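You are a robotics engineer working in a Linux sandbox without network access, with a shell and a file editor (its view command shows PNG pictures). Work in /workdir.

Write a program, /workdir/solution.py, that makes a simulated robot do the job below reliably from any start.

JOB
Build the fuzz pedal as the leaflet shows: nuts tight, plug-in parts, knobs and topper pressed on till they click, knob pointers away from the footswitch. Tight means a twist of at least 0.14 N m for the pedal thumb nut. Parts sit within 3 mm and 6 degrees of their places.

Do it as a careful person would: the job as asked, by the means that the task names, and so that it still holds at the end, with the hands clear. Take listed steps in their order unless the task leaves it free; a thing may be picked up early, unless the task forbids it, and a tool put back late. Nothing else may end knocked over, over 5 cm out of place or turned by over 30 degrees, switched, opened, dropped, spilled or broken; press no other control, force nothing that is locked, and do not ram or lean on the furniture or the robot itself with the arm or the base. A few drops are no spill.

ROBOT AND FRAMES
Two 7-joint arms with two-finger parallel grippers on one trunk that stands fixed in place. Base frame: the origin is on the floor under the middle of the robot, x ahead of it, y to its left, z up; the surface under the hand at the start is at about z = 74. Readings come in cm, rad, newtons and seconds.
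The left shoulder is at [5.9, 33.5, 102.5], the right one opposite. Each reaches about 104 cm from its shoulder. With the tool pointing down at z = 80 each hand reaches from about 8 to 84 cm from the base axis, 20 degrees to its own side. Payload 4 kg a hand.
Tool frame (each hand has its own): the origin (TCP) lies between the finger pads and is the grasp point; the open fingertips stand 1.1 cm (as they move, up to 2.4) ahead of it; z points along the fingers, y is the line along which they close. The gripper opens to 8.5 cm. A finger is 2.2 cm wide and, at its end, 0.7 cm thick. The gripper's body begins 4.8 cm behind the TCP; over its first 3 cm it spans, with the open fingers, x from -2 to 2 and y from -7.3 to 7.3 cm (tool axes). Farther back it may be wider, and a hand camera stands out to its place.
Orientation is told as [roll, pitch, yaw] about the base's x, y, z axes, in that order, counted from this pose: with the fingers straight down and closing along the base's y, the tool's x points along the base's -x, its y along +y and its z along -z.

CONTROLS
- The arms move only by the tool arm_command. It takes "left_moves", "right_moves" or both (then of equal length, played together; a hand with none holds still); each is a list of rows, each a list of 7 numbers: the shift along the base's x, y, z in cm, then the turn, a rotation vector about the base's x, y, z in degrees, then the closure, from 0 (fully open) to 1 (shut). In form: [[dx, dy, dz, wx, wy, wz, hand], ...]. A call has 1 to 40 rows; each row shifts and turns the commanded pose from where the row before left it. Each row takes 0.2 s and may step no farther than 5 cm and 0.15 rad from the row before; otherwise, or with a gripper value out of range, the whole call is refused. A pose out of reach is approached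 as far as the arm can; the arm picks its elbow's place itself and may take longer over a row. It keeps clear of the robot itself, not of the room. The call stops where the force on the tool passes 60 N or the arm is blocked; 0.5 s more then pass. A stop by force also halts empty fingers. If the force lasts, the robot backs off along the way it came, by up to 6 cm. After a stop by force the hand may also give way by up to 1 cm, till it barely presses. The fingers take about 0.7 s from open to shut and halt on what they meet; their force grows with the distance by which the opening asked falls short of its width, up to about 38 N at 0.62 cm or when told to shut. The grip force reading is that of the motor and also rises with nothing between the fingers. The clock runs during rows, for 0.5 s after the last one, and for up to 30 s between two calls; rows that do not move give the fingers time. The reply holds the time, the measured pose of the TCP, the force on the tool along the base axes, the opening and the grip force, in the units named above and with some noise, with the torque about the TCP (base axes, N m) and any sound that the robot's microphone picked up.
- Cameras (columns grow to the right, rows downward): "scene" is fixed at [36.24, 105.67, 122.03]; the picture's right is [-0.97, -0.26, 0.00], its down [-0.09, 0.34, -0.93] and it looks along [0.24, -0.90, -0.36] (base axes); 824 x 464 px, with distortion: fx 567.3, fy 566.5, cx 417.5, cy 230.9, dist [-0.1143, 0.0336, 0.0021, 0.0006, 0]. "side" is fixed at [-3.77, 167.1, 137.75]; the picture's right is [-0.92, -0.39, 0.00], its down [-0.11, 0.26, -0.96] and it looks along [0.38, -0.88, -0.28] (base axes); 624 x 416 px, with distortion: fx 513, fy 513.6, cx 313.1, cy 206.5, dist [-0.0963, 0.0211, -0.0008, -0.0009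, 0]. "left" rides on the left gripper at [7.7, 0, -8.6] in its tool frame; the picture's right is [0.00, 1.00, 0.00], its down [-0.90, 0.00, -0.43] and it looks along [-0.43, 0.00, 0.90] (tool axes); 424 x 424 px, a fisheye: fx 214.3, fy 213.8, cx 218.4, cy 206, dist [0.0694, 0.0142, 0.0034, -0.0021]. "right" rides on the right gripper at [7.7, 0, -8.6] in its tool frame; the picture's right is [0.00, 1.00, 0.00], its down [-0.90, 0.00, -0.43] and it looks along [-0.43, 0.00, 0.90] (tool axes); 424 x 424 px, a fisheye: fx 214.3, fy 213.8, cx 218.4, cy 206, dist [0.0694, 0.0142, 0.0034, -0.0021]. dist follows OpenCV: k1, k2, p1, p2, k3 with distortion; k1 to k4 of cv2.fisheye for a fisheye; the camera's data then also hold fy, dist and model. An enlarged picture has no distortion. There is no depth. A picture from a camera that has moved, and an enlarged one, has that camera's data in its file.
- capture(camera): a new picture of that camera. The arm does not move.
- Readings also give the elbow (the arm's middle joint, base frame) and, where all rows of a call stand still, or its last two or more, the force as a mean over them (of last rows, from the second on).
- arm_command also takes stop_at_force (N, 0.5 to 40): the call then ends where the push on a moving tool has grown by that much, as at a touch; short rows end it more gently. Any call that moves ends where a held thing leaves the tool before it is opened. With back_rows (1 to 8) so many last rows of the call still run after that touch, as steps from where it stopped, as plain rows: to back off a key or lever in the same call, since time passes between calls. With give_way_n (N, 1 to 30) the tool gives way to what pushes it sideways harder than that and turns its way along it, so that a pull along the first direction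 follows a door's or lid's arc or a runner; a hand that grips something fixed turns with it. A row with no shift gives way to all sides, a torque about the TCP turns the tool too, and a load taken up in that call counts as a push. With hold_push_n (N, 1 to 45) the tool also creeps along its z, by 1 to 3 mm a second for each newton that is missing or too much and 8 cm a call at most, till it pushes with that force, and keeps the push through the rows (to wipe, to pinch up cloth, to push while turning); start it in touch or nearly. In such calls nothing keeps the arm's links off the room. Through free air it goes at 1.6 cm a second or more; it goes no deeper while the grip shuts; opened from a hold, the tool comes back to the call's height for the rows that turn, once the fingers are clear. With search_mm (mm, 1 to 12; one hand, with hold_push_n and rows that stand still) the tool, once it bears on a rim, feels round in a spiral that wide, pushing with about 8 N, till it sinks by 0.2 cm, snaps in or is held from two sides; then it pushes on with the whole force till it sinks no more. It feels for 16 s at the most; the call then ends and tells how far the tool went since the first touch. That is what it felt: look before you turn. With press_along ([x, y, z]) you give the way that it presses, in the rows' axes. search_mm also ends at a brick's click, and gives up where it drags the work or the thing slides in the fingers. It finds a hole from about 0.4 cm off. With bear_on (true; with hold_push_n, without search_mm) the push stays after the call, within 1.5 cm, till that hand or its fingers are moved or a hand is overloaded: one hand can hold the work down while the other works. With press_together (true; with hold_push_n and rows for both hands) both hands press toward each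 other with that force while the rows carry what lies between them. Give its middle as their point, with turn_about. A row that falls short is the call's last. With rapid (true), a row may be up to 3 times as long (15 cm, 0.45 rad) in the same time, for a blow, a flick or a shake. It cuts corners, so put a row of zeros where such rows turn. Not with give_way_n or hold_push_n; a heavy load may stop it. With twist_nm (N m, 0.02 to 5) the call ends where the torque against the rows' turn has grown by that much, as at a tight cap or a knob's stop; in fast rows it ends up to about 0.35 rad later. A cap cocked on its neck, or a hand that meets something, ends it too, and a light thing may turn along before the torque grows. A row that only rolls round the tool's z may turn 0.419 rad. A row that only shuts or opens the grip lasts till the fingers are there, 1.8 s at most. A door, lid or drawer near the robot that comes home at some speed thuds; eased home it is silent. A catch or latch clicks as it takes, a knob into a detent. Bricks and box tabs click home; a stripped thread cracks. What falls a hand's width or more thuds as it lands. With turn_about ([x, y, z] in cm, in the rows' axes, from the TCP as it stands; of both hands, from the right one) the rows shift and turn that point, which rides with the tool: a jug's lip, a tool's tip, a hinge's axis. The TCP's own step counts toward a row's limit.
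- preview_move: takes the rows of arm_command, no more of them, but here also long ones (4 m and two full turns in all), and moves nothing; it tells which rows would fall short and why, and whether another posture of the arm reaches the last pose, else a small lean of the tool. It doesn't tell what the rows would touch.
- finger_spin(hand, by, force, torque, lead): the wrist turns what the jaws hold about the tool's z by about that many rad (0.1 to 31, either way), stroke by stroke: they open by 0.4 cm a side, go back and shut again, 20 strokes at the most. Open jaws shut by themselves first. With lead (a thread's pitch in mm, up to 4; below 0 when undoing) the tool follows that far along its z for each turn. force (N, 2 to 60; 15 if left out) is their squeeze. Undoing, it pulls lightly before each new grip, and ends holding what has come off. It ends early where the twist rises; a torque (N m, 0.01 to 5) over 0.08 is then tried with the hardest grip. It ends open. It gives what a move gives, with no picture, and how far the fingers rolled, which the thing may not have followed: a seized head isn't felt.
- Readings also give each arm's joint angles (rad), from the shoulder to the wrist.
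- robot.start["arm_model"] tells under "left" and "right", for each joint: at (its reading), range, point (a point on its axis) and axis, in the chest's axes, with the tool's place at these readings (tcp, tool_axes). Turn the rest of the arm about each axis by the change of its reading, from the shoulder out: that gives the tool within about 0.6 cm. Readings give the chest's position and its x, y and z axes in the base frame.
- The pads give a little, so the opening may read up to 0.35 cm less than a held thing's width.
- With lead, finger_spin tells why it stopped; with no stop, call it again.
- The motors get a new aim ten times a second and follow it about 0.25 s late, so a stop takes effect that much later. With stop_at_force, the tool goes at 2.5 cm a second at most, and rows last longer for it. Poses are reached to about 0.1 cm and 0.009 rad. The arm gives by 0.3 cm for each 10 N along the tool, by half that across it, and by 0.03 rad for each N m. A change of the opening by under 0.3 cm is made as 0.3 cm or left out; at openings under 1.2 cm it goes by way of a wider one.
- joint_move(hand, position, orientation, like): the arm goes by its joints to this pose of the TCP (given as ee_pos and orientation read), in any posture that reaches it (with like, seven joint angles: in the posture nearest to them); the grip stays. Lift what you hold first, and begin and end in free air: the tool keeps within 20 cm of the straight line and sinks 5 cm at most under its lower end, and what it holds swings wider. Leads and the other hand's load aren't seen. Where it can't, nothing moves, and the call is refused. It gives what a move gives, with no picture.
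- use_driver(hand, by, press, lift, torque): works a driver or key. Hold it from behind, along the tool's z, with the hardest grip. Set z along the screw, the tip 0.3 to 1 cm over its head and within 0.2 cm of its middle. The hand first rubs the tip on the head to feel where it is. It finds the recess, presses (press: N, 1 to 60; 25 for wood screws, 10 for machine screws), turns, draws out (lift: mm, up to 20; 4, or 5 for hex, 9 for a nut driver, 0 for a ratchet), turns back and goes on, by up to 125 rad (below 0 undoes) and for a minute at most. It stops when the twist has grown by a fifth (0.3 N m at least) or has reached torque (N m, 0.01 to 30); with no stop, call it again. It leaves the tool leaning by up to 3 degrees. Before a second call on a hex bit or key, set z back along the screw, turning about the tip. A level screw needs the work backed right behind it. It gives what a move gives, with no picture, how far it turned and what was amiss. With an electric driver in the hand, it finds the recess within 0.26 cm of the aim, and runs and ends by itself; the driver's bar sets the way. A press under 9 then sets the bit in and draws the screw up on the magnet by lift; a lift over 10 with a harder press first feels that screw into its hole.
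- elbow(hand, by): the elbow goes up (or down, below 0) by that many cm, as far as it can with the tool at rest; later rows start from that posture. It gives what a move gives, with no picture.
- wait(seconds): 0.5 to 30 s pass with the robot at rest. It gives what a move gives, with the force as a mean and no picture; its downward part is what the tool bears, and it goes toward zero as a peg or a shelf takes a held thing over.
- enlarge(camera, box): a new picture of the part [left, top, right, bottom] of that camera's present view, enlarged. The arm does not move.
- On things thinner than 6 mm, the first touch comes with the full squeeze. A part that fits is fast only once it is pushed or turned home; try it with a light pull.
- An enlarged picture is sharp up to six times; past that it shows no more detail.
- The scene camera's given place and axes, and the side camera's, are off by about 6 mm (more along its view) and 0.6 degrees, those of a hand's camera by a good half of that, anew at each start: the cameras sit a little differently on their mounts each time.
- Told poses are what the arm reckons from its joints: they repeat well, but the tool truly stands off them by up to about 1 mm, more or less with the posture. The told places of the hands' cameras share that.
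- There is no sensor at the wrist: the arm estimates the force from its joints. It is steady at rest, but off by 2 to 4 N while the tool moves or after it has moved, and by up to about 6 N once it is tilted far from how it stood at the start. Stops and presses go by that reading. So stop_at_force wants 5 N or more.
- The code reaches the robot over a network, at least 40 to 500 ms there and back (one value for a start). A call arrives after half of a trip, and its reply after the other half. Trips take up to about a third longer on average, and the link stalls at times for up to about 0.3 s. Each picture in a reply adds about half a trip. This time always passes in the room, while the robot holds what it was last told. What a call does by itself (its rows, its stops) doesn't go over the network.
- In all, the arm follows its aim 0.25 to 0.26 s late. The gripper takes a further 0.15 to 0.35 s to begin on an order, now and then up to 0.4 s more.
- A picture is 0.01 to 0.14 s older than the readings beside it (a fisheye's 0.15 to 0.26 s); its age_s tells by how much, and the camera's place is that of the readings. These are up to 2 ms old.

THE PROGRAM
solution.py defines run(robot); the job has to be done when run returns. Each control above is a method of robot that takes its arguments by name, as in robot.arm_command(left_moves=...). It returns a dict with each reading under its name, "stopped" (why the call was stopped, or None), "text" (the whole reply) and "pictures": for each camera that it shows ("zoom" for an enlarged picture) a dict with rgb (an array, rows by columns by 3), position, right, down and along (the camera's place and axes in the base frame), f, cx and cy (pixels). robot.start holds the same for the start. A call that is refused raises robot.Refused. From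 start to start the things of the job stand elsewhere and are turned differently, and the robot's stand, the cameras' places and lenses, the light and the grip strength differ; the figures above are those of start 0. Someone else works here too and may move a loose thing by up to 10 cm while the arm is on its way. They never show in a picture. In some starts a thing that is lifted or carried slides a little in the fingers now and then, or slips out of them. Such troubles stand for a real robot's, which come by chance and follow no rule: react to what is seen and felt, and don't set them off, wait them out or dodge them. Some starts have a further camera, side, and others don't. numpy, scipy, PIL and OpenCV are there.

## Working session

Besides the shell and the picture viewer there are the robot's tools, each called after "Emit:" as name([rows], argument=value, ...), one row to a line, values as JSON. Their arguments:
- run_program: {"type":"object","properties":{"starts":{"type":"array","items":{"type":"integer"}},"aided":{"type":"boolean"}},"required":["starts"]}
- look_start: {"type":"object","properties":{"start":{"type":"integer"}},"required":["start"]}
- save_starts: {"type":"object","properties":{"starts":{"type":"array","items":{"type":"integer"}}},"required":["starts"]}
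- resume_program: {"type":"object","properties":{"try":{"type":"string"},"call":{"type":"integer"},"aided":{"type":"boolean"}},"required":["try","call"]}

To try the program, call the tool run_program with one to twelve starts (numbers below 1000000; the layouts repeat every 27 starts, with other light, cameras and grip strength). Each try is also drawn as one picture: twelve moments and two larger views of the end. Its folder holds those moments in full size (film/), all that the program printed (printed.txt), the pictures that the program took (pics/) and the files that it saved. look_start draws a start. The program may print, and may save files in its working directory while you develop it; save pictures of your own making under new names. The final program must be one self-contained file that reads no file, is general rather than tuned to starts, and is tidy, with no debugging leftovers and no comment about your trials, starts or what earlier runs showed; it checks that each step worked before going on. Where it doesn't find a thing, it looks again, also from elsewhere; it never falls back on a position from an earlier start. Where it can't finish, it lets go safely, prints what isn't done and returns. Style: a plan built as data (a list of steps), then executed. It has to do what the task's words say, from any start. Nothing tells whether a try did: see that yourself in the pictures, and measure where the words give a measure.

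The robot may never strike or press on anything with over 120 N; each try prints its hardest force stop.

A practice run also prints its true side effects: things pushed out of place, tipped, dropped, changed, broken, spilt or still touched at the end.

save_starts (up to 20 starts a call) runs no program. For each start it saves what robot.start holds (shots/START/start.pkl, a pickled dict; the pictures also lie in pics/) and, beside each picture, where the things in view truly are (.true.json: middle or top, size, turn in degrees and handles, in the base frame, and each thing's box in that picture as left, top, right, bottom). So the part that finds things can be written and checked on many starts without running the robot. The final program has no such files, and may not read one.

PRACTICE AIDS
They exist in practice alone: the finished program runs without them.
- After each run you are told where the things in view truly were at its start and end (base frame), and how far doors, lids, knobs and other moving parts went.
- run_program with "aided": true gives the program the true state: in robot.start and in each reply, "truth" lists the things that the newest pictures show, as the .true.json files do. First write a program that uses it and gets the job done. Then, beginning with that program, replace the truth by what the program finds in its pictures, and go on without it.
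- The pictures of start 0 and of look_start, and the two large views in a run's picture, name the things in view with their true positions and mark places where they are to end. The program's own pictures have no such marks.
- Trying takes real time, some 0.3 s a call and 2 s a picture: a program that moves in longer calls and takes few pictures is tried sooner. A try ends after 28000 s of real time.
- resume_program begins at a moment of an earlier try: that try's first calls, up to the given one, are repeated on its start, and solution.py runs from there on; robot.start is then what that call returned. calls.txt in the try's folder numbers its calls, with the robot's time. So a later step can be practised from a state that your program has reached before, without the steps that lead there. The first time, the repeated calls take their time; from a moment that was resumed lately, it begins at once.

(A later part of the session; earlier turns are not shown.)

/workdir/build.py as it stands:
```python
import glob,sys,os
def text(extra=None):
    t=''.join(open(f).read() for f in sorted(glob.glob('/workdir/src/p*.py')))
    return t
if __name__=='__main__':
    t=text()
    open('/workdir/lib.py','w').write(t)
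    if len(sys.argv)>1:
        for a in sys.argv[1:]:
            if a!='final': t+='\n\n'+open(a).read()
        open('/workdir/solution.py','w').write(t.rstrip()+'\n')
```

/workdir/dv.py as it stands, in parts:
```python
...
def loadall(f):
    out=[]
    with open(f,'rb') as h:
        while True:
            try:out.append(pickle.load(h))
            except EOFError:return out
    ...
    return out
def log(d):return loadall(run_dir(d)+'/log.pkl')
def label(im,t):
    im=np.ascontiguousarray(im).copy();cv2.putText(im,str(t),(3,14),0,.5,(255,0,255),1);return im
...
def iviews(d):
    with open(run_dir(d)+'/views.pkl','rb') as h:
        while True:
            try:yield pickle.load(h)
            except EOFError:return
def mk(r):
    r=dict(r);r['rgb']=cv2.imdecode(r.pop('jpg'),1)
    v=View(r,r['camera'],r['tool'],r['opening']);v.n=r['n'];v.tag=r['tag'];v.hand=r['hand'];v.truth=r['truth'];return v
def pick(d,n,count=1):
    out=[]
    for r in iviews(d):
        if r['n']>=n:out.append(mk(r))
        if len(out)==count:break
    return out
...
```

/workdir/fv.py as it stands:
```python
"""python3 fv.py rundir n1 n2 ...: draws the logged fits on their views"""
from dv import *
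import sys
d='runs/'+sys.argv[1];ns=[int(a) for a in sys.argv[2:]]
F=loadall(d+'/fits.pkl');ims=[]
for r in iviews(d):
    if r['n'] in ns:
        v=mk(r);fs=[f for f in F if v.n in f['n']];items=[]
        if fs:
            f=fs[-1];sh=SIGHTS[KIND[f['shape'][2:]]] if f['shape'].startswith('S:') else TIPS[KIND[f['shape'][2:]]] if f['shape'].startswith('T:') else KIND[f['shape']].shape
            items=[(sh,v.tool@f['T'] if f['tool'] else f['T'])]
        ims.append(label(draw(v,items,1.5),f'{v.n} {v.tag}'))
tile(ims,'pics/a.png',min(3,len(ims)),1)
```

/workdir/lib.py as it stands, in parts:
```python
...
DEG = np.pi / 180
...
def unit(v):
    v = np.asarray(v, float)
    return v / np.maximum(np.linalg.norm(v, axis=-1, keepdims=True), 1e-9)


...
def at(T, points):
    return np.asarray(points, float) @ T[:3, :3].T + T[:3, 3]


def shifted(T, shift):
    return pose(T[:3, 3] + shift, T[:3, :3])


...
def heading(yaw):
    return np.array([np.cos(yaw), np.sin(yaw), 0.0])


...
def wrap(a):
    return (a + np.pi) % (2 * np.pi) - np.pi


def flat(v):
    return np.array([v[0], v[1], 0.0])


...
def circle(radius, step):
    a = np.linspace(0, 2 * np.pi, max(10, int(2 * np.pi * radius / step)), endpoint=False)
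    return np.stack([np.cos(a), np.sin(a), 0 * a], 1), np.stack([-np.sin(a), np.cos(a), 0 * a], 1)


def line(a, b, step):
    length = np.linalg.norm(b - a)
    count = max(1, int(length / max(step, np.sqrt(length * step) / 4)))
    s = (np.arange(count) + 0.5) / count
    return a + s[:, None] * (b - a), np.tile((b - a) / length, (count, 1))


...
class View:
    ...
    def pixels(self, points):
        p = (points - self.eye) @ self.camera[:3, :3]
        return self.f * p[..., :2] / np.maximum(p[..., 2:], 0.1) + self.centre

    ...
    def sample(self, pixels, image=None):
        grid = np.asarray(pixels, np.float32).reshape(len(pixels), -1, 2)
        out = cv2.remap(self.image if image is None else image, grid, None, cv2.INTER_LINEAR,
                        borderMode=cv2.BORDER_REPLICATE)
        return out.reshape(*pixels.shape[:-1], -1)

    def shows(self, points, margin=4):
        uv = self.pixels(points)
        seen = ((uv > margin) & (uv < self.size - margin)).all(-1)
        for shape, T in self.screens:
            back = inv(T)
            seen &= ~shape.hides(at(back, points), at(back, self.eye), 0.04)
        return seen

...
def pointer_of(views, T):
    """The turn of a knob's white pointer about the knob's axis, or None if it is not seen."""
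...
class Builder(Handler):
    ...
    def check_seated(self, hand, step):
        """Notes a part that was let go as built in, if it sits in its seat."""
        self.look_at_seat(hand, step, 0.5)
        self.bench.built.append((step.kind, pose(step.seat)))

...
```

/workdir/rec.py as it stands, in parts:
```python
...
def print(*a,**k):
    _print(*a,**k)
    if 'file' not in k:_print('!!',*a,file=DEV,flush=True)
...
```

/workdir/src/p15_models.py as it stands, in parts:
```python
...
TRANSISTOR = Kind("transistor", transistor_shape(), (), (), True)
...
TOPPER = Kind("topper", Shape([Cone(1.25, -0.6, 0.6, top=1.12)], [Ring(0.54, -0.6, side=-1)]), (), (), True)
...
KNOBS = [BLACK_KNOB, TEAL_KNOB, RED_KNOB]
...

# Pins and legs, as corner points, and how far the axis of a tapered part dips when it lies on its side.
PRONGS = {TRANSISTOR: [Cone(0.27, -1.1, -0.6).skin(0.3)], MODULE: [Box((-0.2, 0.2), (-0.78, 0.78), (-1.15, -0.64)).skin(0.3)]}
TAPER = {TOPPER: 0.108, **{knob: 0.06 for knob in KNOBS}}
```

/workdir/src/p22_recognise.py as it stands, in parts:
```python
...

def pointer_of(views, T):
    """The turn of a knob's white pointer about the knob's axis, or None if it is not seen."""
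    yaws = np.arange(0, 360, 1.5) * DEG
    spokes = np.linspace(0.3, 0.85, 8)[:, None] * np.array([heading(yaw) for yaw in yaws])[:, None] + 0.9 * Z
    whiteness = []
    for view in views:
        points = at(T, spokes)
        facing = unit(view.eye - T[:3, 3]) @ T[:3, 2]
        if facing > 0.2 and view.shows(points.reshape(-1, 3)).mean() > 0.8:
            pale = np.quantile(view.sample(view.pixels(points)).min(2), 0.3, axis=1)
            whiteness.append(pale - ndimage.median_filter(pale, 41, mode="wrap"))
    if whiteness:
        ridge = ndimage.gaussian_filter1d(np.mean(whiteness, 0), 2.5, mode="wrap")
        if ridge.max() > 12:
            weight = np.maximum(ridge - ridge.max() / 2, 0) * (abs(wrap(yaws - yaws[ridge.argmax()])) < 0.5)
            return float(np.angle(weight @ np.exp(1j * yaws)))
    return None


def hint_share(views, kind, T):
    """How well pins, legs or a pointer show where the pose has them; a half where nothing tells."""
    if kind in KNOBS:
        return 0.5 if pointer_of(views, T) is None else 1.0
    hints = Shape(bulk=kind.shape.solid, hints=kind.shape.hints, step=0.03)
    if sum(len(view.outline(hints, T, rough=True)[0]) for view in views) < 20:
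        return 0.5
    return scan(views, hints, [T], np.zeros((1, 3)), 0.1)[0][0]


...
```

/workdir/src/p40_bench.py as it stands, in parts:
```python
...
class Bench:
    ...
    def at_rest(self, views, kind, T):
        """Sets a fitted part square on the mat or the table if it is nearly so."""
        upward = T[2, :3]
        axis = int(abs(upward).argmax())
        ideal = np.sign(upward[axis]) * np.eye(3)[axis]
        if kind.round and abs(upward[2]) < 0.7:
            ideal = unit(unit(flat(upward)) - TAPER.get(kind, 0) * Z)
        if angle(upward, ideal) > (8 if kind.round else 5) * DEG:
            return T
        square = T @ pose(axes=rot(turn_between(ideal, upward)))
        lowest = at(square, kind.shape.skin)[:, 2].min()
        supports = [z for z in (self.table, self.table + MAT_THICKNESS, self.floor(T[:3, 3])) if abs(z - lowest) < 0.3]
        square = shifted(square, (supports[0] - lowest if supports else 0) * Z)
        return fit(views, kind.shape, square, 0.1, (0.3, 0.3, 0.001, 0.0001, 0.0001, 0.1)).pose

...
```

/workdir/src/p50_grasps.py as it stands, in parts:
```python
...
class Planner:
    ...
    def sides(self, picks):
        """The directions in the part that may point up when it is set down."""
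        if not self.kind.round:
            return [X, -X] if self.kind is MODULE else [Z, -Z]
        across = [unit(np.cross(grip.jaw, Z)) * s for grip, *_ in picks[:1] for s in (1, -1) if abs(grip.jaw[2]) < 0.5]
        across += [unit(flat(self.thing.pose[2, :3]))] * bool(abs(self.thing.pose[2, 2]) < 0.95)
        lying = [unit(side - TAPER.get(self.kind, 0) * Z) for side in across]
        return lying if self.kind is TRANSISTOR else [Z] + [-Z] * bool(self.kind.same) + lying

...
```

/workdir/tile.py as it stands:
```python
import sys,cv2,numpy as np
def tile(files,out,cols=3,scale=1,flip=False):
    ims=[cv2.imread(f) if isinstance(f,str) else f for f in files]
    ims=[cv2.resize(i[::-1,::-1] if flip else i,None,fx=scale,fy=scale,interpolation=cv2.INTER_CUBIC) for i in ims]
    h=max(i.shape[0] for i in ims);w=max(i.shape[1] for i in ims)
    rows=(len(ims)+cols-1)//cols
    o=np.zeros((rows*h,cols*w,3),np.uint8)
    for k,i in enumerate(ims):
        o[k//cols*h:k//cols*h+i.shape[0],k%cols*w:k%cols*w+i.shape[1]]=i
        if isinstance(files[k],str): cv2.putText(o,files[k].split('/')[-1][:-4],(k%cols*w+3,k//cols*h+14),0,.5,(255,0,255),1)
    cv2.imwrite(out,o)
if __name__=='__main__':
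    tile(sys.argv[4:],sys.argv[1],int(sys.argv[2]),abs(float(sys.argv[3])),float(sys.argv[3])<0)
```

View /workdir/pics/a.png

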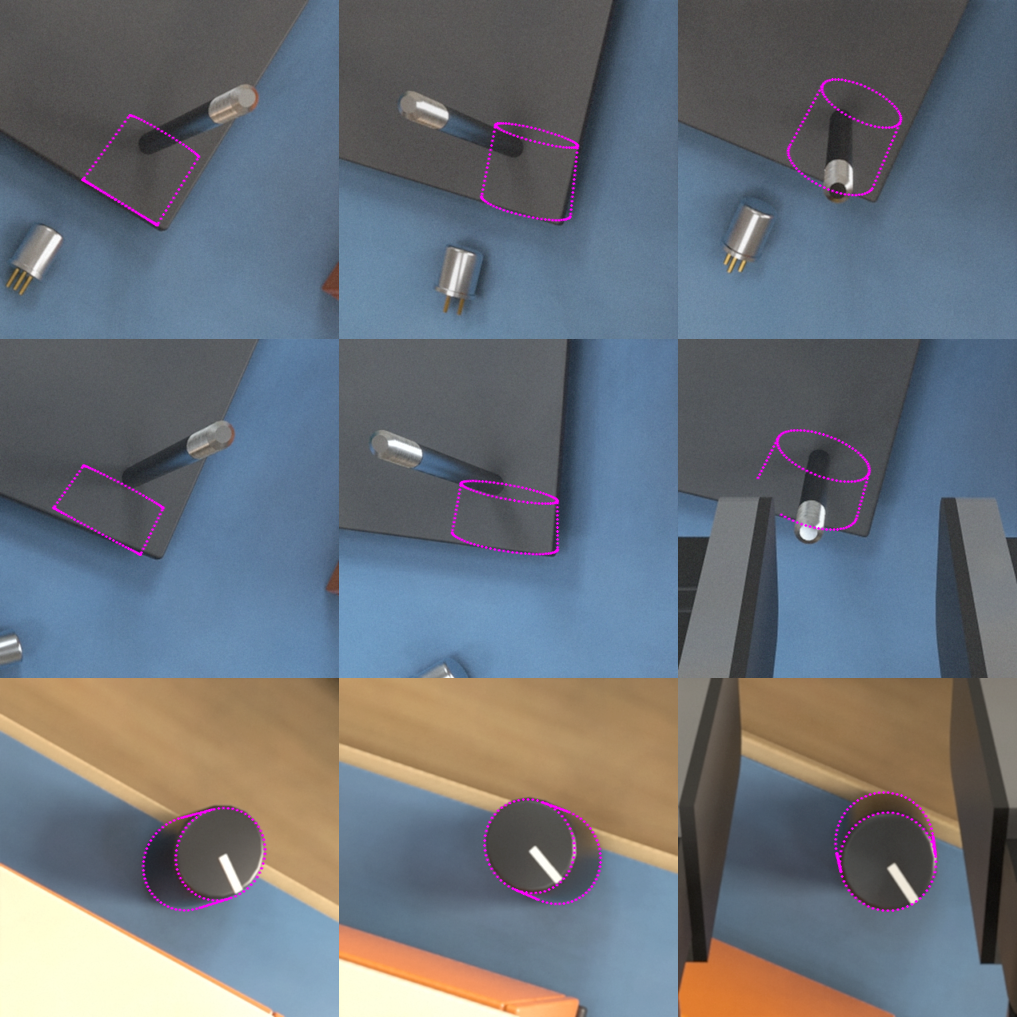

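```bash
cd /workdir && python3 fv.py 024_start6 691 709 697; grep -h 'fit confirm' runs/02[34]_start*/dev.txt | awk '{k=$4; if($5!~/^[0-9]/){k=$4" "$5; s=$6}else s=$5; a[k]=a[k]" "s} END{for(k in a)print k": "a[k]}' | python3 -c "
import sys
for l in sys.stdin:
    k,v=l.split(':');print(k,' '.join(sorted(v.split())[:14]), len(v.split()))"
```

```text
red knob 0.70 0.71 0.71 0.75 0.78 5
battery 0.57 0.58 0.61 0.62 0.65 0.66 0.66 0.67 0.68 0.68 0.72 0.75 12
spacer 0.02 0.04 0.74 0.78 0.79 0.79 0.81 0.85 0.85 0.85 0.85 0.86 0.87 0.88 64
transistor 0.01 0.44 0.44 0.51 0.51 0.51 0.52 0.55 0.55 0.60 0.62 0.62 0.64 0.64 39
module 0.53 0.54 0.56 0.60 0.62 0.62 0.64 0.64 0.65 0.65 0.67 0.70 0.71 0.75 23
face plate 0.89 0.91 0.94 0.94 0.95 0.96 0.96 0.97 0.98 0.98 10
thumb nut 0.01 0.75 0.77 0.78 0.78 0.78 0.78 0.82 0.82 0.84 10
topper 0.55 0.55 0.58 0.61 0.62 0.68 0.70 0.74 8
wall frame 0.80 0.86 0.86 0.90 0.90 0.91 0.92 0.92 0.92 0.93 10
circuit board 0.86 0.87 0.88 0.88 0.88 0.89 0.90 0.90 0.90 0.91 0.91 0.91 0.92 13
black knob 0.50 0.62 0.62 0.62 0.65 0.65 0.65 0.67 0.67 0.67 0.67 0.69 0.69 0.69 16
teal knob 0.35 0.37 0.37 0.42 0.44 0.54 0.64 0.64 0.64 0.65 0.66 0.69 0.70 0.70 14
```

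View /workdir/pics/a.png

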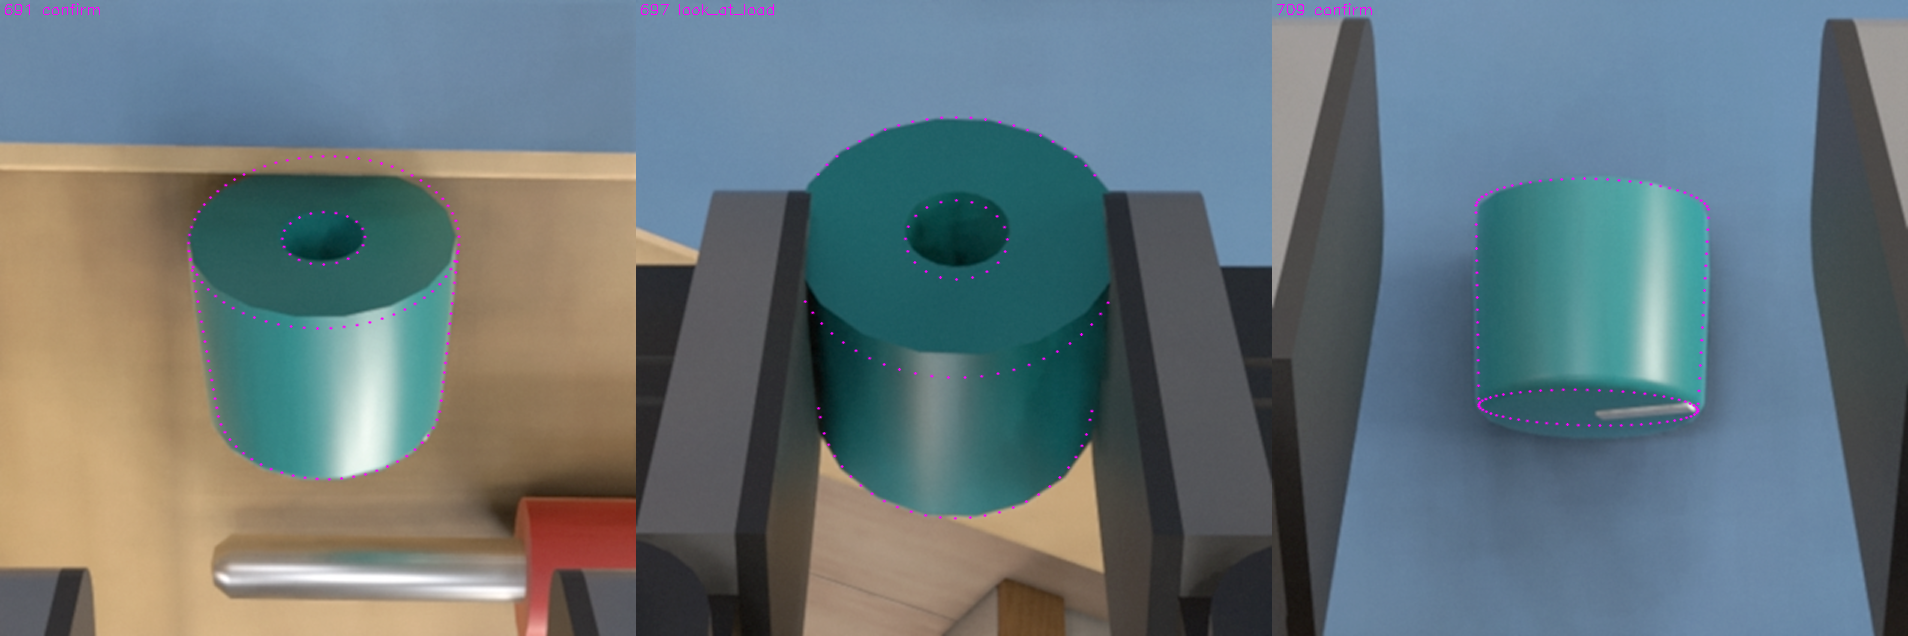

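```bash
cd /workdir && cat > t28.py <<'E'
from dv import *
import sys
for k in (2,4,6,7,8,9,12,13):
    d=f'runs/024_start{k}';L=loadall(d+'/log.pkl');out=[]
    last={}
    for n,name,kk,q in L:
        for t in q.get('truth') or []:
            if t['centre'][2]>78 and t['name'] not in('pedal wall frame',):last[t['name'][:14]+str(round(t['centre'][1]/3) if 'trans' in t['name'] else '')]=t
    b=last['pedal base']
    print(k,'base',b['centre'],b['yaw'],'|',' '.join(f"{n}:{np.round(np.subtract(t['centre'],b['centre']),1).tolist()} y{t['yaw']} t{t['tilt']};" for n,t in last.items() if n!='pedal base' and abs(t['centre'][1]-b['centre'][1])<7 and abs(t['centre'][0]-b['centre'][0])<8 and 'spacer' not in n))
    F=[f for f in loadall(d+'/fits.pkl') if f['who']=='look_at_seat' and 'knob' in f['shape']]
    for f in F:
        v=pick(d,f['n'][0])[0];p=pointer_of([v],f['T0']+(f['T']-f['T0'])*[0,0,0,1])
        print('   ',f['shape'],None if p is None else round(p/DEG,1))
E
python3 t28.py
```

```text
2 base [72.4, -2.4, 78.3] -89.0 | fuzz circuit b:[-0.1, 0.1, 1.4] y-89.0 t0; clipping modul:[0.5, 0.0, 0.3] y91.0 t0; germanium tran1:[0.4, 4.3, 0.3] y77.0 t0; germanium tran0:[0.7, 3.9, 1.8] y76.0 t2; germanium tran-3:[0.2, -6.4, 5.6] y-120.0 t0; germanium tran-2:[0.6, -4.1, 0.3] y-118.0 t0; block battery:[-2.6, 0.1, 0.3] y-88.0 t2; pedal face pla:[-0.1, 0.0, 3.1] y-89.0 t0;
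    black knob -4.0
4 base [72.1, 2.2, 78.3] -92.0 | fuzz circuit b:[-0.1, -0.1, 1.4] y-92.0 t0; clipping modul:[0.6, 0.0, 0.3] y88.0 t0; germanium tran3:[0.9, 6.8, 5.4] y75.0 t1; germanium tran2:[0.7, 4.1, 0.2] y73.0 t0; germanium tran-1:[0.4, -4.3, 0.2] y-103.0 t0; block battery:[-2.6, 0.1, 0.2] y-92.0 t0; pedal face pla:[-0.1, 0.0, 3.1] y-92.0 t0;
6 base [72.5, -12.5, 78.3] -90.0 | fuzz circuit b:[0.0, 0.1, 1.4] y-90.0 t0; clipping modul:[0.6, 0.1, 0.3] y90.0 t0; germanium tran-2:[-1.3, 5.0, 5.3] y132.0 t1; germanium tran-3:[0.7, 4.2, 0.3] y132.0 t2; germanium tran-6:[0.5, -4.2, 0.3] y177.0 t1; germanium tran-5:[-1.6, -3.8, 5.6] y175.0 t0; block battery:[-2.6, 0.0, 0.2] y-90.0 t1; pedal face pla:[0.1, 0.0, 3.1] y-90.0 t0; pedal knob:[3.6, 3.4, 3.3] y-92.0 t0;
    black knob -1.5
    teal knob -0.2
7 base [72.5, -2.5, 78.3] -90.0 | fuzz circuit b:[0.1, 0.1, 1.4] y-90.0 t0; clipping modul:[0.7, 0.1, 0.3] y90.0 t0; germanium tran-2:[0.7, -4.1, 0.3] y-89.0 t0; germanium tran1:[0.6, 4.3, 0.2] y163.0 t0; germanium tran-3:[0.3, -6.6, 5.6] y-88.0 t3; block battery:[-2.6, 0.1, 0.2] y91.0 t2; pedal face pla:[-0.1, 0.0, 3.1] y-90.0 t0;
    black knob -0.7
    teal knob -0.7
8 base [72.5, -7.5, 78.3] -90.0 | fuzz circuit b:[0.0, -0.1, 1.4] y-90.0 t0; clipping modul:[0.6, 0.0, 0.3] y90.0 t1; germanium tran-1:[0.6, 4.1, 0.2] y-180.0 t0; germanium tran-4:[0.6, -4.3, 0.2] y-148.0 t0; block battery:[-2.6, 0.0, 0.2] y-90.0 t0; pedal face pla:[0.0, 0.0, 3.1] y-90.0 t0;
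    black knob 0.3
    teal knob -2.5
    red knob -0.4
9 base [72.6, -7.5, 78.3] -90.0 | fuzz circuit b:[0.0, 0.0, 1.4] y-90.0 t0; clipping modul:[0.6, -0.1, 0.3] y91.0 t0; germanium tran-1:[0.6, 4.2, 0.4] y135.0 t2; germanium tran-5:[-0.4, -6.1, 5.5] y-104.0 t1; germanium tran-4:[0.6, -4.2, 0.3] y-104.0 t1; block battery:[-2.5, 0.0, 0.3] y-90.0 t2; pedal face pla:[-0.1, -0.1, 3.1] y-90.0 t0; pedal knob:[3.6, 3.4, 3.3] y-92.0 t0;
    black knob -2.4
    teal knob -4.5
    red knob 1.8
12 base [72.2, -7.5, 78.3] -89.0 | fuzz circuit b:[0.0, -0.1, 1.4] y-89.0 t0; clipping modul:[0.6, -0.1, 0.3] y90.0 t0; germanium tran-1:[0.5, 4.1, 0.3] y-174.0 t0; germanium tran-5:[0.1, -6.3, 5.6] y-102.0 t0; germanium tran-4:[0.8, -4.3, 0.3] y-102.0 t3; block battery:[-2.5, -0.1, 0.3] y-89.0 t2; pedal face pla:[-0.1, -0.1, 3.1] y-89.0 t0; pedal knob:[3.5, 3.4, 3.4] y-88.0 t1;
13 base [72.4, -12.5, 78.3] -90.0 | fuzz circuit b:[0.1, -0.1, 1.4] y-90.0 t0; clipping modul:[0.7, -0.1, 0.3] y90.0 t0; germanium tran-2:[-1.0, 5.2, 5.6] y143.0 t0; germanium tran-3:[0.7, 4.1, 0.3] y143.0 t0; germanium tran-6:[0.6, -4.3, 0.3] y-88.0 t3; block battery:[-2.4, -0.1, 0.3] y90.0 t2; pedal face pla:[0.1, -0.1, 3.1] y-90.0 t0;
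```

```bash
cd /workdir && cat > t29.py <<'E'
from dv import *
ims=[]
for k in (9,8,2):
    d=f'runs/024_start{k}'
    F=[f for f in loadall(d+'/fits.pkl') if f['who'] in('look_at_seat','look_at_load') and 'knob' in f['shape']]
    ns=sorted({f['n'][0] for f in F})
    for r in iviews(d):
        if r['n'] in ns:
            v=mk(r);f=[f for f in F if f['n'][0]==v.n][-1];T=v.tool@f['T'] if f['tool'] else f['T']
            if T[2,2]<.9 or T[2,3]<81:continue
            g=np.mgrid[-1.3:1.3:.0125,-1.3:1.3:.0125];P=np.dstack([-g[0],-g[1],0*g[0]+.9])
            im=v.sample(v.pixels(at(T,P)),v.rgb)[...,::-1].copy()
            cv2.line(im,(104,0),(104,20),(255,0,255));cv2.circle(im,(104,104),1,(255,0,255),-1)
            ims.append(label(im,f"{k} {v.n} {f['who'][8:]}"))
tile(ims,'pics/a.png',6,1)
E
python3 t29.py
```

```text
(no output)
```

View /workdir/pics/a.png

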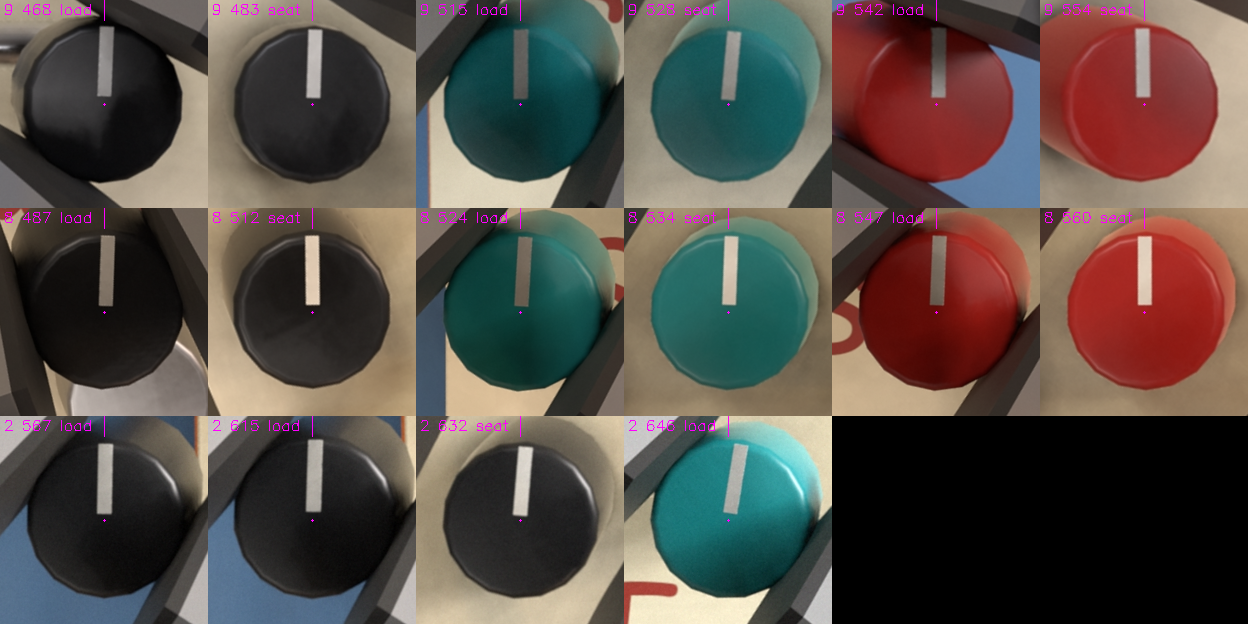

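```bash
cd /workdir && grep -H -B4 -A2 -E 'left the tool|thud' runs/0{18,19,20,21,22,23,24}_start*/dev.txt 2>/dev/null | grep -v -E 'fit |rec ' | cut -c6-200 | sed 's/dev.txt//' | cut -c1-175 | head -70
```

```text
022_start1/-  183 t367 steady<take_hold l [59.3  32.84 79.03] F [0.5 1.2 1.3] w 2.37 
022_start1/-  184 t369 descend<take_hold l [59.31 32.86 76.71] F [-0.8  0.  -0.2] w 2.37 
022_start1/-  185 t370 set_opening<take_hold l [59.32 32.86 76.76] F [-0.7  0.   0.2] w 1.41 
022_start1/-  186 t372 pick_up<_rpick l [59.25 32.9  79.32] F [-0.6 -0.1 -0.8] w 1.41 
022_start1/:  187 t374 travel<sight_seat l [61.92 14.52 87.91] F [0.6 0.8 0.5] w 0.0 heard: thud stopped in row 9 (left hand): the held thing left the tool; the commanded pose
022_start1/:!! Trying to lay the spacer: the left hand was stopped on its way: stopped in row 9 (left hand): the held thing left the tool; the commanded pose is now the measur
022_start1/-  188 t375 set_opening<let_go l [61.89 14.52 87.94] F [-0.4 -0.5  0.8] w 1.28 
022_start1/-  189 t377 let_go<free_hands l [61.9  14.53 90.4 ] F [ 0.9 -0.5  0. ] w 1.28 

022_start1/-  799 t2112 set_opening<take_hold r [ 59.53 -38.39  77.72] F [ 0.  -0.3  1.8] w 0.91 
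022_start1/-  800 t2113 pick_up<_rpick r [ 59.57 -38.35  80.28] F [-1.8  0.1 -2.5] w 0.91 
022_start1/-  801 t2116 travel<set_down r [ 59.49 -38.31  81.84] F [-1.5  0.7 -0.9] w 0.91 
022_start1/:  803 t2118 set_down<fetch r [ 59.59 -38.35  79.41] F [-1.9 -0.5 -0.7] w 0.0 stopped in row 1 (right hand): the held thing left the tool; the commanded pose is now
022_start1/-  804 t2119 descend<set_down r [ 59.65 -38.45  78.43] F [-1.3 -0.5  1.7] w 0.0 stopped in row 4 (right hand): FORCE
022_start1/-  805 t2121 set_opening<let_go r [ 59.64 -38.45  78.42] F [-1.  -0.4  0.2] w 1.28 

022_start2/-  263 t541 pick_up<_rpick l [59.26 11.62 80.33] F [-0.3  1.1 -2.2] w 0.91 
022_start2/-  264 t545 travel<set_down l [59.49 27.07 81.8 ] F [-0.9  0.5  0.1] w 0.91 
022_start2/-  266 t547 set_down<fetch l [59.61 27.06 79.41] F [-1.1  0.7 -0.7] w 0.83 
022_start2/:  267 t547 descend<set_down l [59.56 27.04 79.27] F [-1.   0.7 -1.7] w 0.0 stopped in row 1 (left hand): the held thing left the tool; the commanded pose is now th
022_start2/-  268 t549 set_opening<let_go l [59.55 27.04 79.26] F [-0.9  0.7 -1.7] w 1.27 
022_start2/-  269 t550 let_go<set_down l [59.58 27.01 81.81] F [-0.9  1.  -2.4] w 1.27 

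023_start1/-  458 t958 steady<take_hold r [ 60.75 -12.14  79.94] F [-0.3 -0.3  2.2] w 3.07 
023_start1/-  459 t960 descend<take_hold r [ 60.71 -12.17  77.71] F [-0.8 -0.1  2.3] w 3.07 
023_start1/-  460 t961 set_opening<take_hold r [ 60.7  -12.18  77.71] F [-0.7 -0.1  2.6] w 2.08 
023_start1/:  461 t962 pick_up<_rpick r [ 60.76 -12.21  80.26] F [-0.4 -0.7 -0.4] w 0.0 stopped in row 3 (right hand): the held thing left the tool; the commanded pose is now 
023_start1/:!! Trying to screw the thumb nut: the thumb nut did not come up: stopped in row 3 (right hand): the held thing left the tool; the commanded pose is now the measure
023_start1/-  462 t964 set_opening<let_go r [ 60.76 -12.2   80.26] F [-0.4 -1.1 -0.5] w 1.28 
023_start1/-  463 t965 let_go<free_hands r [ 60.77 -12.24  82.77] F [-0.4  0.1  0. ] w 1.28 

023_start3/-  201 t381 steady<take_hold l [58.51 34.18 79.06] F [-1.8 -0.3  0.3] w 2.48 
023_start3/-  202 t382 descend<take_hold l [58.56 34.12 76.85] F [-2.4 -0.2  0.8] w 2.48 
023_start3/-  203 t384 set_opening<take_hold l [58.55 34.13 76.84] F [-2.3 -0.2  0.8] w 1.36 
023_start3/-  204 t385 pick_up<_rpick l [58.52 34.17 79.35] F [-2.2  1.1 -1.8] w 1.36 
023_start3/:  205 t388 travel<sight_seat l [60.62 19.68 87.93] F [-2.   0.6 -1.5] w 0.0 heard: thud stopped in row 11 (left hand): the held thing left the tool; the commanded 
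023_start3/:!! Trying to lay the spacer: the left hand was stopped on its way: stopped in row 11 (left hand): the held thing left the tool; the commanded pose is now the measu
023_start3/-  206 t389 set_opening<let_go l [60.65 19.67 87.96] F [-1.6  0.8 -1.6] w 1.29 
023_start3/-  207 t390 let_go<free_hands l [60.69 19.6  90.41] F [-1.3  0.6 -1.3] w 1.29 

023_start3/-  245 t460 steady<take_hold l [59.94 26.27 79.81] F [ 0.6 -2.4 -2.1] w 2.42 
023_start3/-  246 t461 descend<take_hold l [59.96 26.26 77.52] F [-1.5 -1.2 -2. ] w 2.42 
023_start3/-  247 t463 set_opening<take_hold l [59.97 26.31 77.61] F [-1.8 -0.6 -1.6] w 1.33 
023_start3/-  248 t464 pick_up<_rpick l [59.89 26.29 80.06] F [-1.  -0.4 -5.2] w 1.29 
023_start3/:  249 t468 travel<sight_seat l [60.63  9.41 88.01] F [-1.4 -1.6 -2.8] w 0.0 heard: thud stopped in row 15 (left hand): the held thing left the tool; the commanded 
023_start3/:!! Trying to lay the spacer: the left hand was stopped on its way: stopped in row 15 (left hand): the held thing left the tool; the commanded pose is now the measu
023_start3/-   T pedal base [72.5, -7.5, 78.3] -90.0 0
023_start3/-   T board spacer [65.5, -2.6, 76.8] -145.0 0

024_start10/-  196 t397 steady<take_hold l [54.15 29.84 79.91] F [-0.9 -0.3  1. ] w 2.39  
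024_start10/-  197 t399 descend<take_hold l [54.07 29.82 77.7 ] F [-1.  -1.3  0.5] w 2.39  
024_start10/-  198 t400 set_opening<take_hold l [54.07 29.83 77.72] F [-1.1 -1.3  0.6] w 1.41 T[54.1,30.1,75.7]^0 
024_start10/-  199 t402 pick_up<_rpick l [54.14 29.85 80.23] F [ 0.4 -0.6 -0.4] w 1.41 T[54.2,30.1,78.2]^0 
024_start10/:  200 t404 travel<sight_seat l [60.42 12.59 87.95] F [0.2 0.6 0.8] w 0.0  heard: thud stopped in row 9 (left hand): the held thing left the tool; the commanded po
024_start10/:!! Trying to lay the spacer: the left hand was stopped on its way: stopped in row 9 (left hand): the held thing left the tool; the commanded pose is now the measu
024_start10/-  201 t405 set_opening<let_go l [60.41 12.58 88.  ] F [-0.4 -0.2  1.3] w 1.28  
024_start10/-  202 t407 let_go<free_hands l [60.37 12.63 90.44] F [-1.1 -0.3  0.2] w 1.28  

024_start10/-  367 t732 push_home<press l [71.31 -7.6  81.12] F [-4.9  1.8 22.9] w 2.21 T[73.1,-7.6,79.0]^1 
024_start10/-  368 t733 push_home<press l [71.32 -7.61 81.1 ] F [-4.7  2.5 27.4] w 2.21 T[73.2,-7.6,79.0]^2 
024_start10/-  369 t735 push_home<press l [71.37 -7.61 80.51] F [-3.7  2.8 30. ] w 2.21 T[73.2,-7.6,78.6]^0 heard: snap
024_start10/-  370 t736 set_opening<let_go l [71.45 -7.71 80.12] F [-0.7 -0.6 24.8] w 2.69  
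024_start10/:  371 t738 let_go<press l [71.03 -7.18 80.28] F [-0.8 -0.7  1.7] w 2.96  stopped in row 3 (left hand): the held thing left the tool; the commanded pose is now the
024_start10/-  372 t740 look_at_seat<check_seated l [71.03 -7.17 82.77] F [-0.8 -1.8  0.8] w 2.96  

024_start6/-  505 t993 push_home<press r [ 70.81 -12.48  80.5 ] F [-7.4 -4.  32.3] w 2.2 T[73.0,-12.4,78.8]^11 
024_start6/-  506 t994 push_home<press r [ 70.83 -12.48  80.48] F [-11.2  -4.3  38.9] w 2.2 T[73.0,-12.4,78.8]^11 
024_start6/-  507 t996 push_home<press r [ 71.19 -12.44  80.07] F [-8.4 -4.4 44. ] w 2.2 T[73.2,-12.4,78.6]^0 heard: snap
024_start6/-  508 t998 set_opening<let_go r [ 71.37 -12.48  79.91] F [-3.9 -1.3 41. ] w 3.12 T[73.1,-12.4,78.6]^0 
024_start6/:  509 t999 let_go<press r [ 71.33 -12.47  80.05] F [-1.6 -1.   1.4] w 2.56  stopped in row 2 (right hand): the held thing left the tool; the commanded pose is now 
```

```bash
cd /workdir && cp -r src src_024 && python3 - <<'E'
import re
def sub(f,a,b,n=1):
    s=open(f).read();assert s.count(a)>=1,(f,a);open(f,'w').write(s.replace(a,b) if n==0 else s.replace(a,b,n))
# models
sub('src/p15_models.py','''# Pins and legs, as corner points, and how far the axis of a tapered part dips when it lies on its side.''','# Pins and legs, as corner points.')
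sub('src/p15_models.py','''TAPER = {TOPPER: 0.108, **{knob: 0.06 for knob in KNOBS}}\n''','')
sub('src/p40_bench.py','ideal = unit(unit(flat(upward)) - TAPER.get(kind, 0) * Z)','ideal = unit(flat(upward))')
sub('src/p50_grasps.py','''        lying = [unit(side - TAPER.get(self.kind, 0) * Z) for side in across]
        return lying if self.kind is TRANSISTOR else [Z] + [-Z] * bool(self.kind.same) + lying''','''        return across if self.kind is TRANSISTOR else [Z] + [-Z] * bool(self.kind.same) + across''')
# pointer
s=open('src/p22_recognise.py').read()
a=s.index('def pointer_of');b=s.index('def hint_share')
s=s[:a]+'''def pointer_of(views, T):
    """The turn of a knob's white pointer about the knob's axis, or None if it is not seen."""
    yaws = np.arange(0, 360, 1.5) * DEG
    spokes = at(T, np.linspace(0.3, 0.85, 8)[:, None] * np.array([heading(yaw) for yaw in yaws])[:, None] + 0.9 * Z)
    views = [view for view in views if unit(view.eye - T[:3, 3]) @ T[:3, 2] > 0.2 and view.shows(spokes.reshape(-1, 3)).mean() > 0.8]
    if not views:
        return None
    pale = np.mean([np.quantile(view.sample(view.pixels(spokes)).min(2), 0.3, axis=1) for view in views], 0)
    ridge = ndimage.gaussian_filter1d(pale - ndimage.median_filter(pale, 41, mode="wrap"), 2.5, mode="wrap")
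    if ridge.max() < 12:
        return None
    yaw, along, across = yaws[ridge.argmax()], np.linspace(0.2, 0.84, 17), np.linspace(-0.2, 0.2, 41)
    strip = at(T, along[:, None, None] * heading(yaw) + across[:, None] * heading(yaw + np.pi / 2) + 0.9 * Z)
    slopes = []
    for view in views:
        pale = view.sample(view.pixels(strip)).min(2)
        low, high = np.quantile(pale, [0.25, 0.85], axis=1, keepdims=True)
        white = np.clip(2.5 * (pale - low) / (high - low + 1e-6) - 1, 1e-6, 1)
        middles = white @ across / white.sum(1)
        slopes += list((middles[9:] - middles[:-9]) / (along[9] - along[0]))
    return float(wrap(yaw + np.clip(np.median(slopes), -0.15, 0.15)))


'''+s[b:]
open('src/p22_recognise.py','w').write(s)
E
python3 build.py; python3 t28.py | grep -v base; cat > t30.py <<'E'
from dv import *
for k in (9,8,2,6):
    d=f'runs/024_start{k}'
    F=[f for f in loadall(d+'/fits.pkl') if f['who'] in('look_at_seat','look_at_load') and 'knob' in f['shape']]
    ns=sorted({f['n'][0] for f in F})
    for r in iviews(d):
        if r['n'] in ns:
            v=mk(r);f=[f for f in F if f['n'][0]==v.n][-1];T=v.tool@f['T'] if f['tool'] else f['T']
            if T[2,2]<.9 or T[2,3]<81:continue
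            print(k,v.n,f['who'],[round(pointer_of([v],shifted(T,d))/DEG,1) for d in ([0,0,0],[.05,0,0],[0,.05,0],[0,-.05,.1])])
E
python3 t30.py
```

```text
    black knob -4.9
    black knob -2.2
    teal knob -0.4
    black knob 0.8
    teal knob -0.3
    black knob 0.7
    teal knob -2.0
    red knob 0.0
    black knob -1.8
    teal knob -5.4
    red knob 0.8
9 468 look_at_load [-1.9, -2.0, -1.9, -1.9]
9 483 look_at_seat [-1.8, -1.7, -1.7, -1.8]
9 515 look_at_load [-0.4, -0.4, -0.2, -0.3]
9 528 look_at_seat [-5.4, -5.4, -5.4, -5.4]
9 542 look_at_load [-0.2, 0.1, -0.0, -0.3]
9 554 look_at_seat [0.8, 0.8, 0.7, 1.9]
8 487 look_at_load [-1.9, -2.0, -1.8, -1.9]
8 512 look_at_seat [0.7, 0.8, 0.6, 0.6]
8 524 look_at_load [-3.4, -3.4, -3.4, -3.5]
8 534 look_at_seat [-2.0, -2.1, -2.1, -2.1]
8 547 look_at_load [-2.4, -2.2, -2.3, -2.4]
8 560 look_at_seat [0.0, 0.0, 0.0, -0.0]
2 567 look_at_load [-1.0, -1.1, -1.2, -1.2]
2 615 look_at_load [-1.8, -1.8, -1.8, -1.8]
2 632 look_at_seat [-4.9, -4.9, -4.8, -4.8]
2 646 look_at_load [-9.4, -9.4, -9.3, -9.3]
6 679 look_at_load [-1.5, -1.5, -1.5, -1.4]
6 689 look_at_seat [-2.1, -2.2, -2.2, -2.2]
6 764 look_at_load [0.3, 0.2, 0.3, 0.2]
6 776 look_at_seat [-0.4, -0.4, -0.6, -0.5]
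6 788 look_at_load [-0.8, -0.8, -0.8, -0.8]
```

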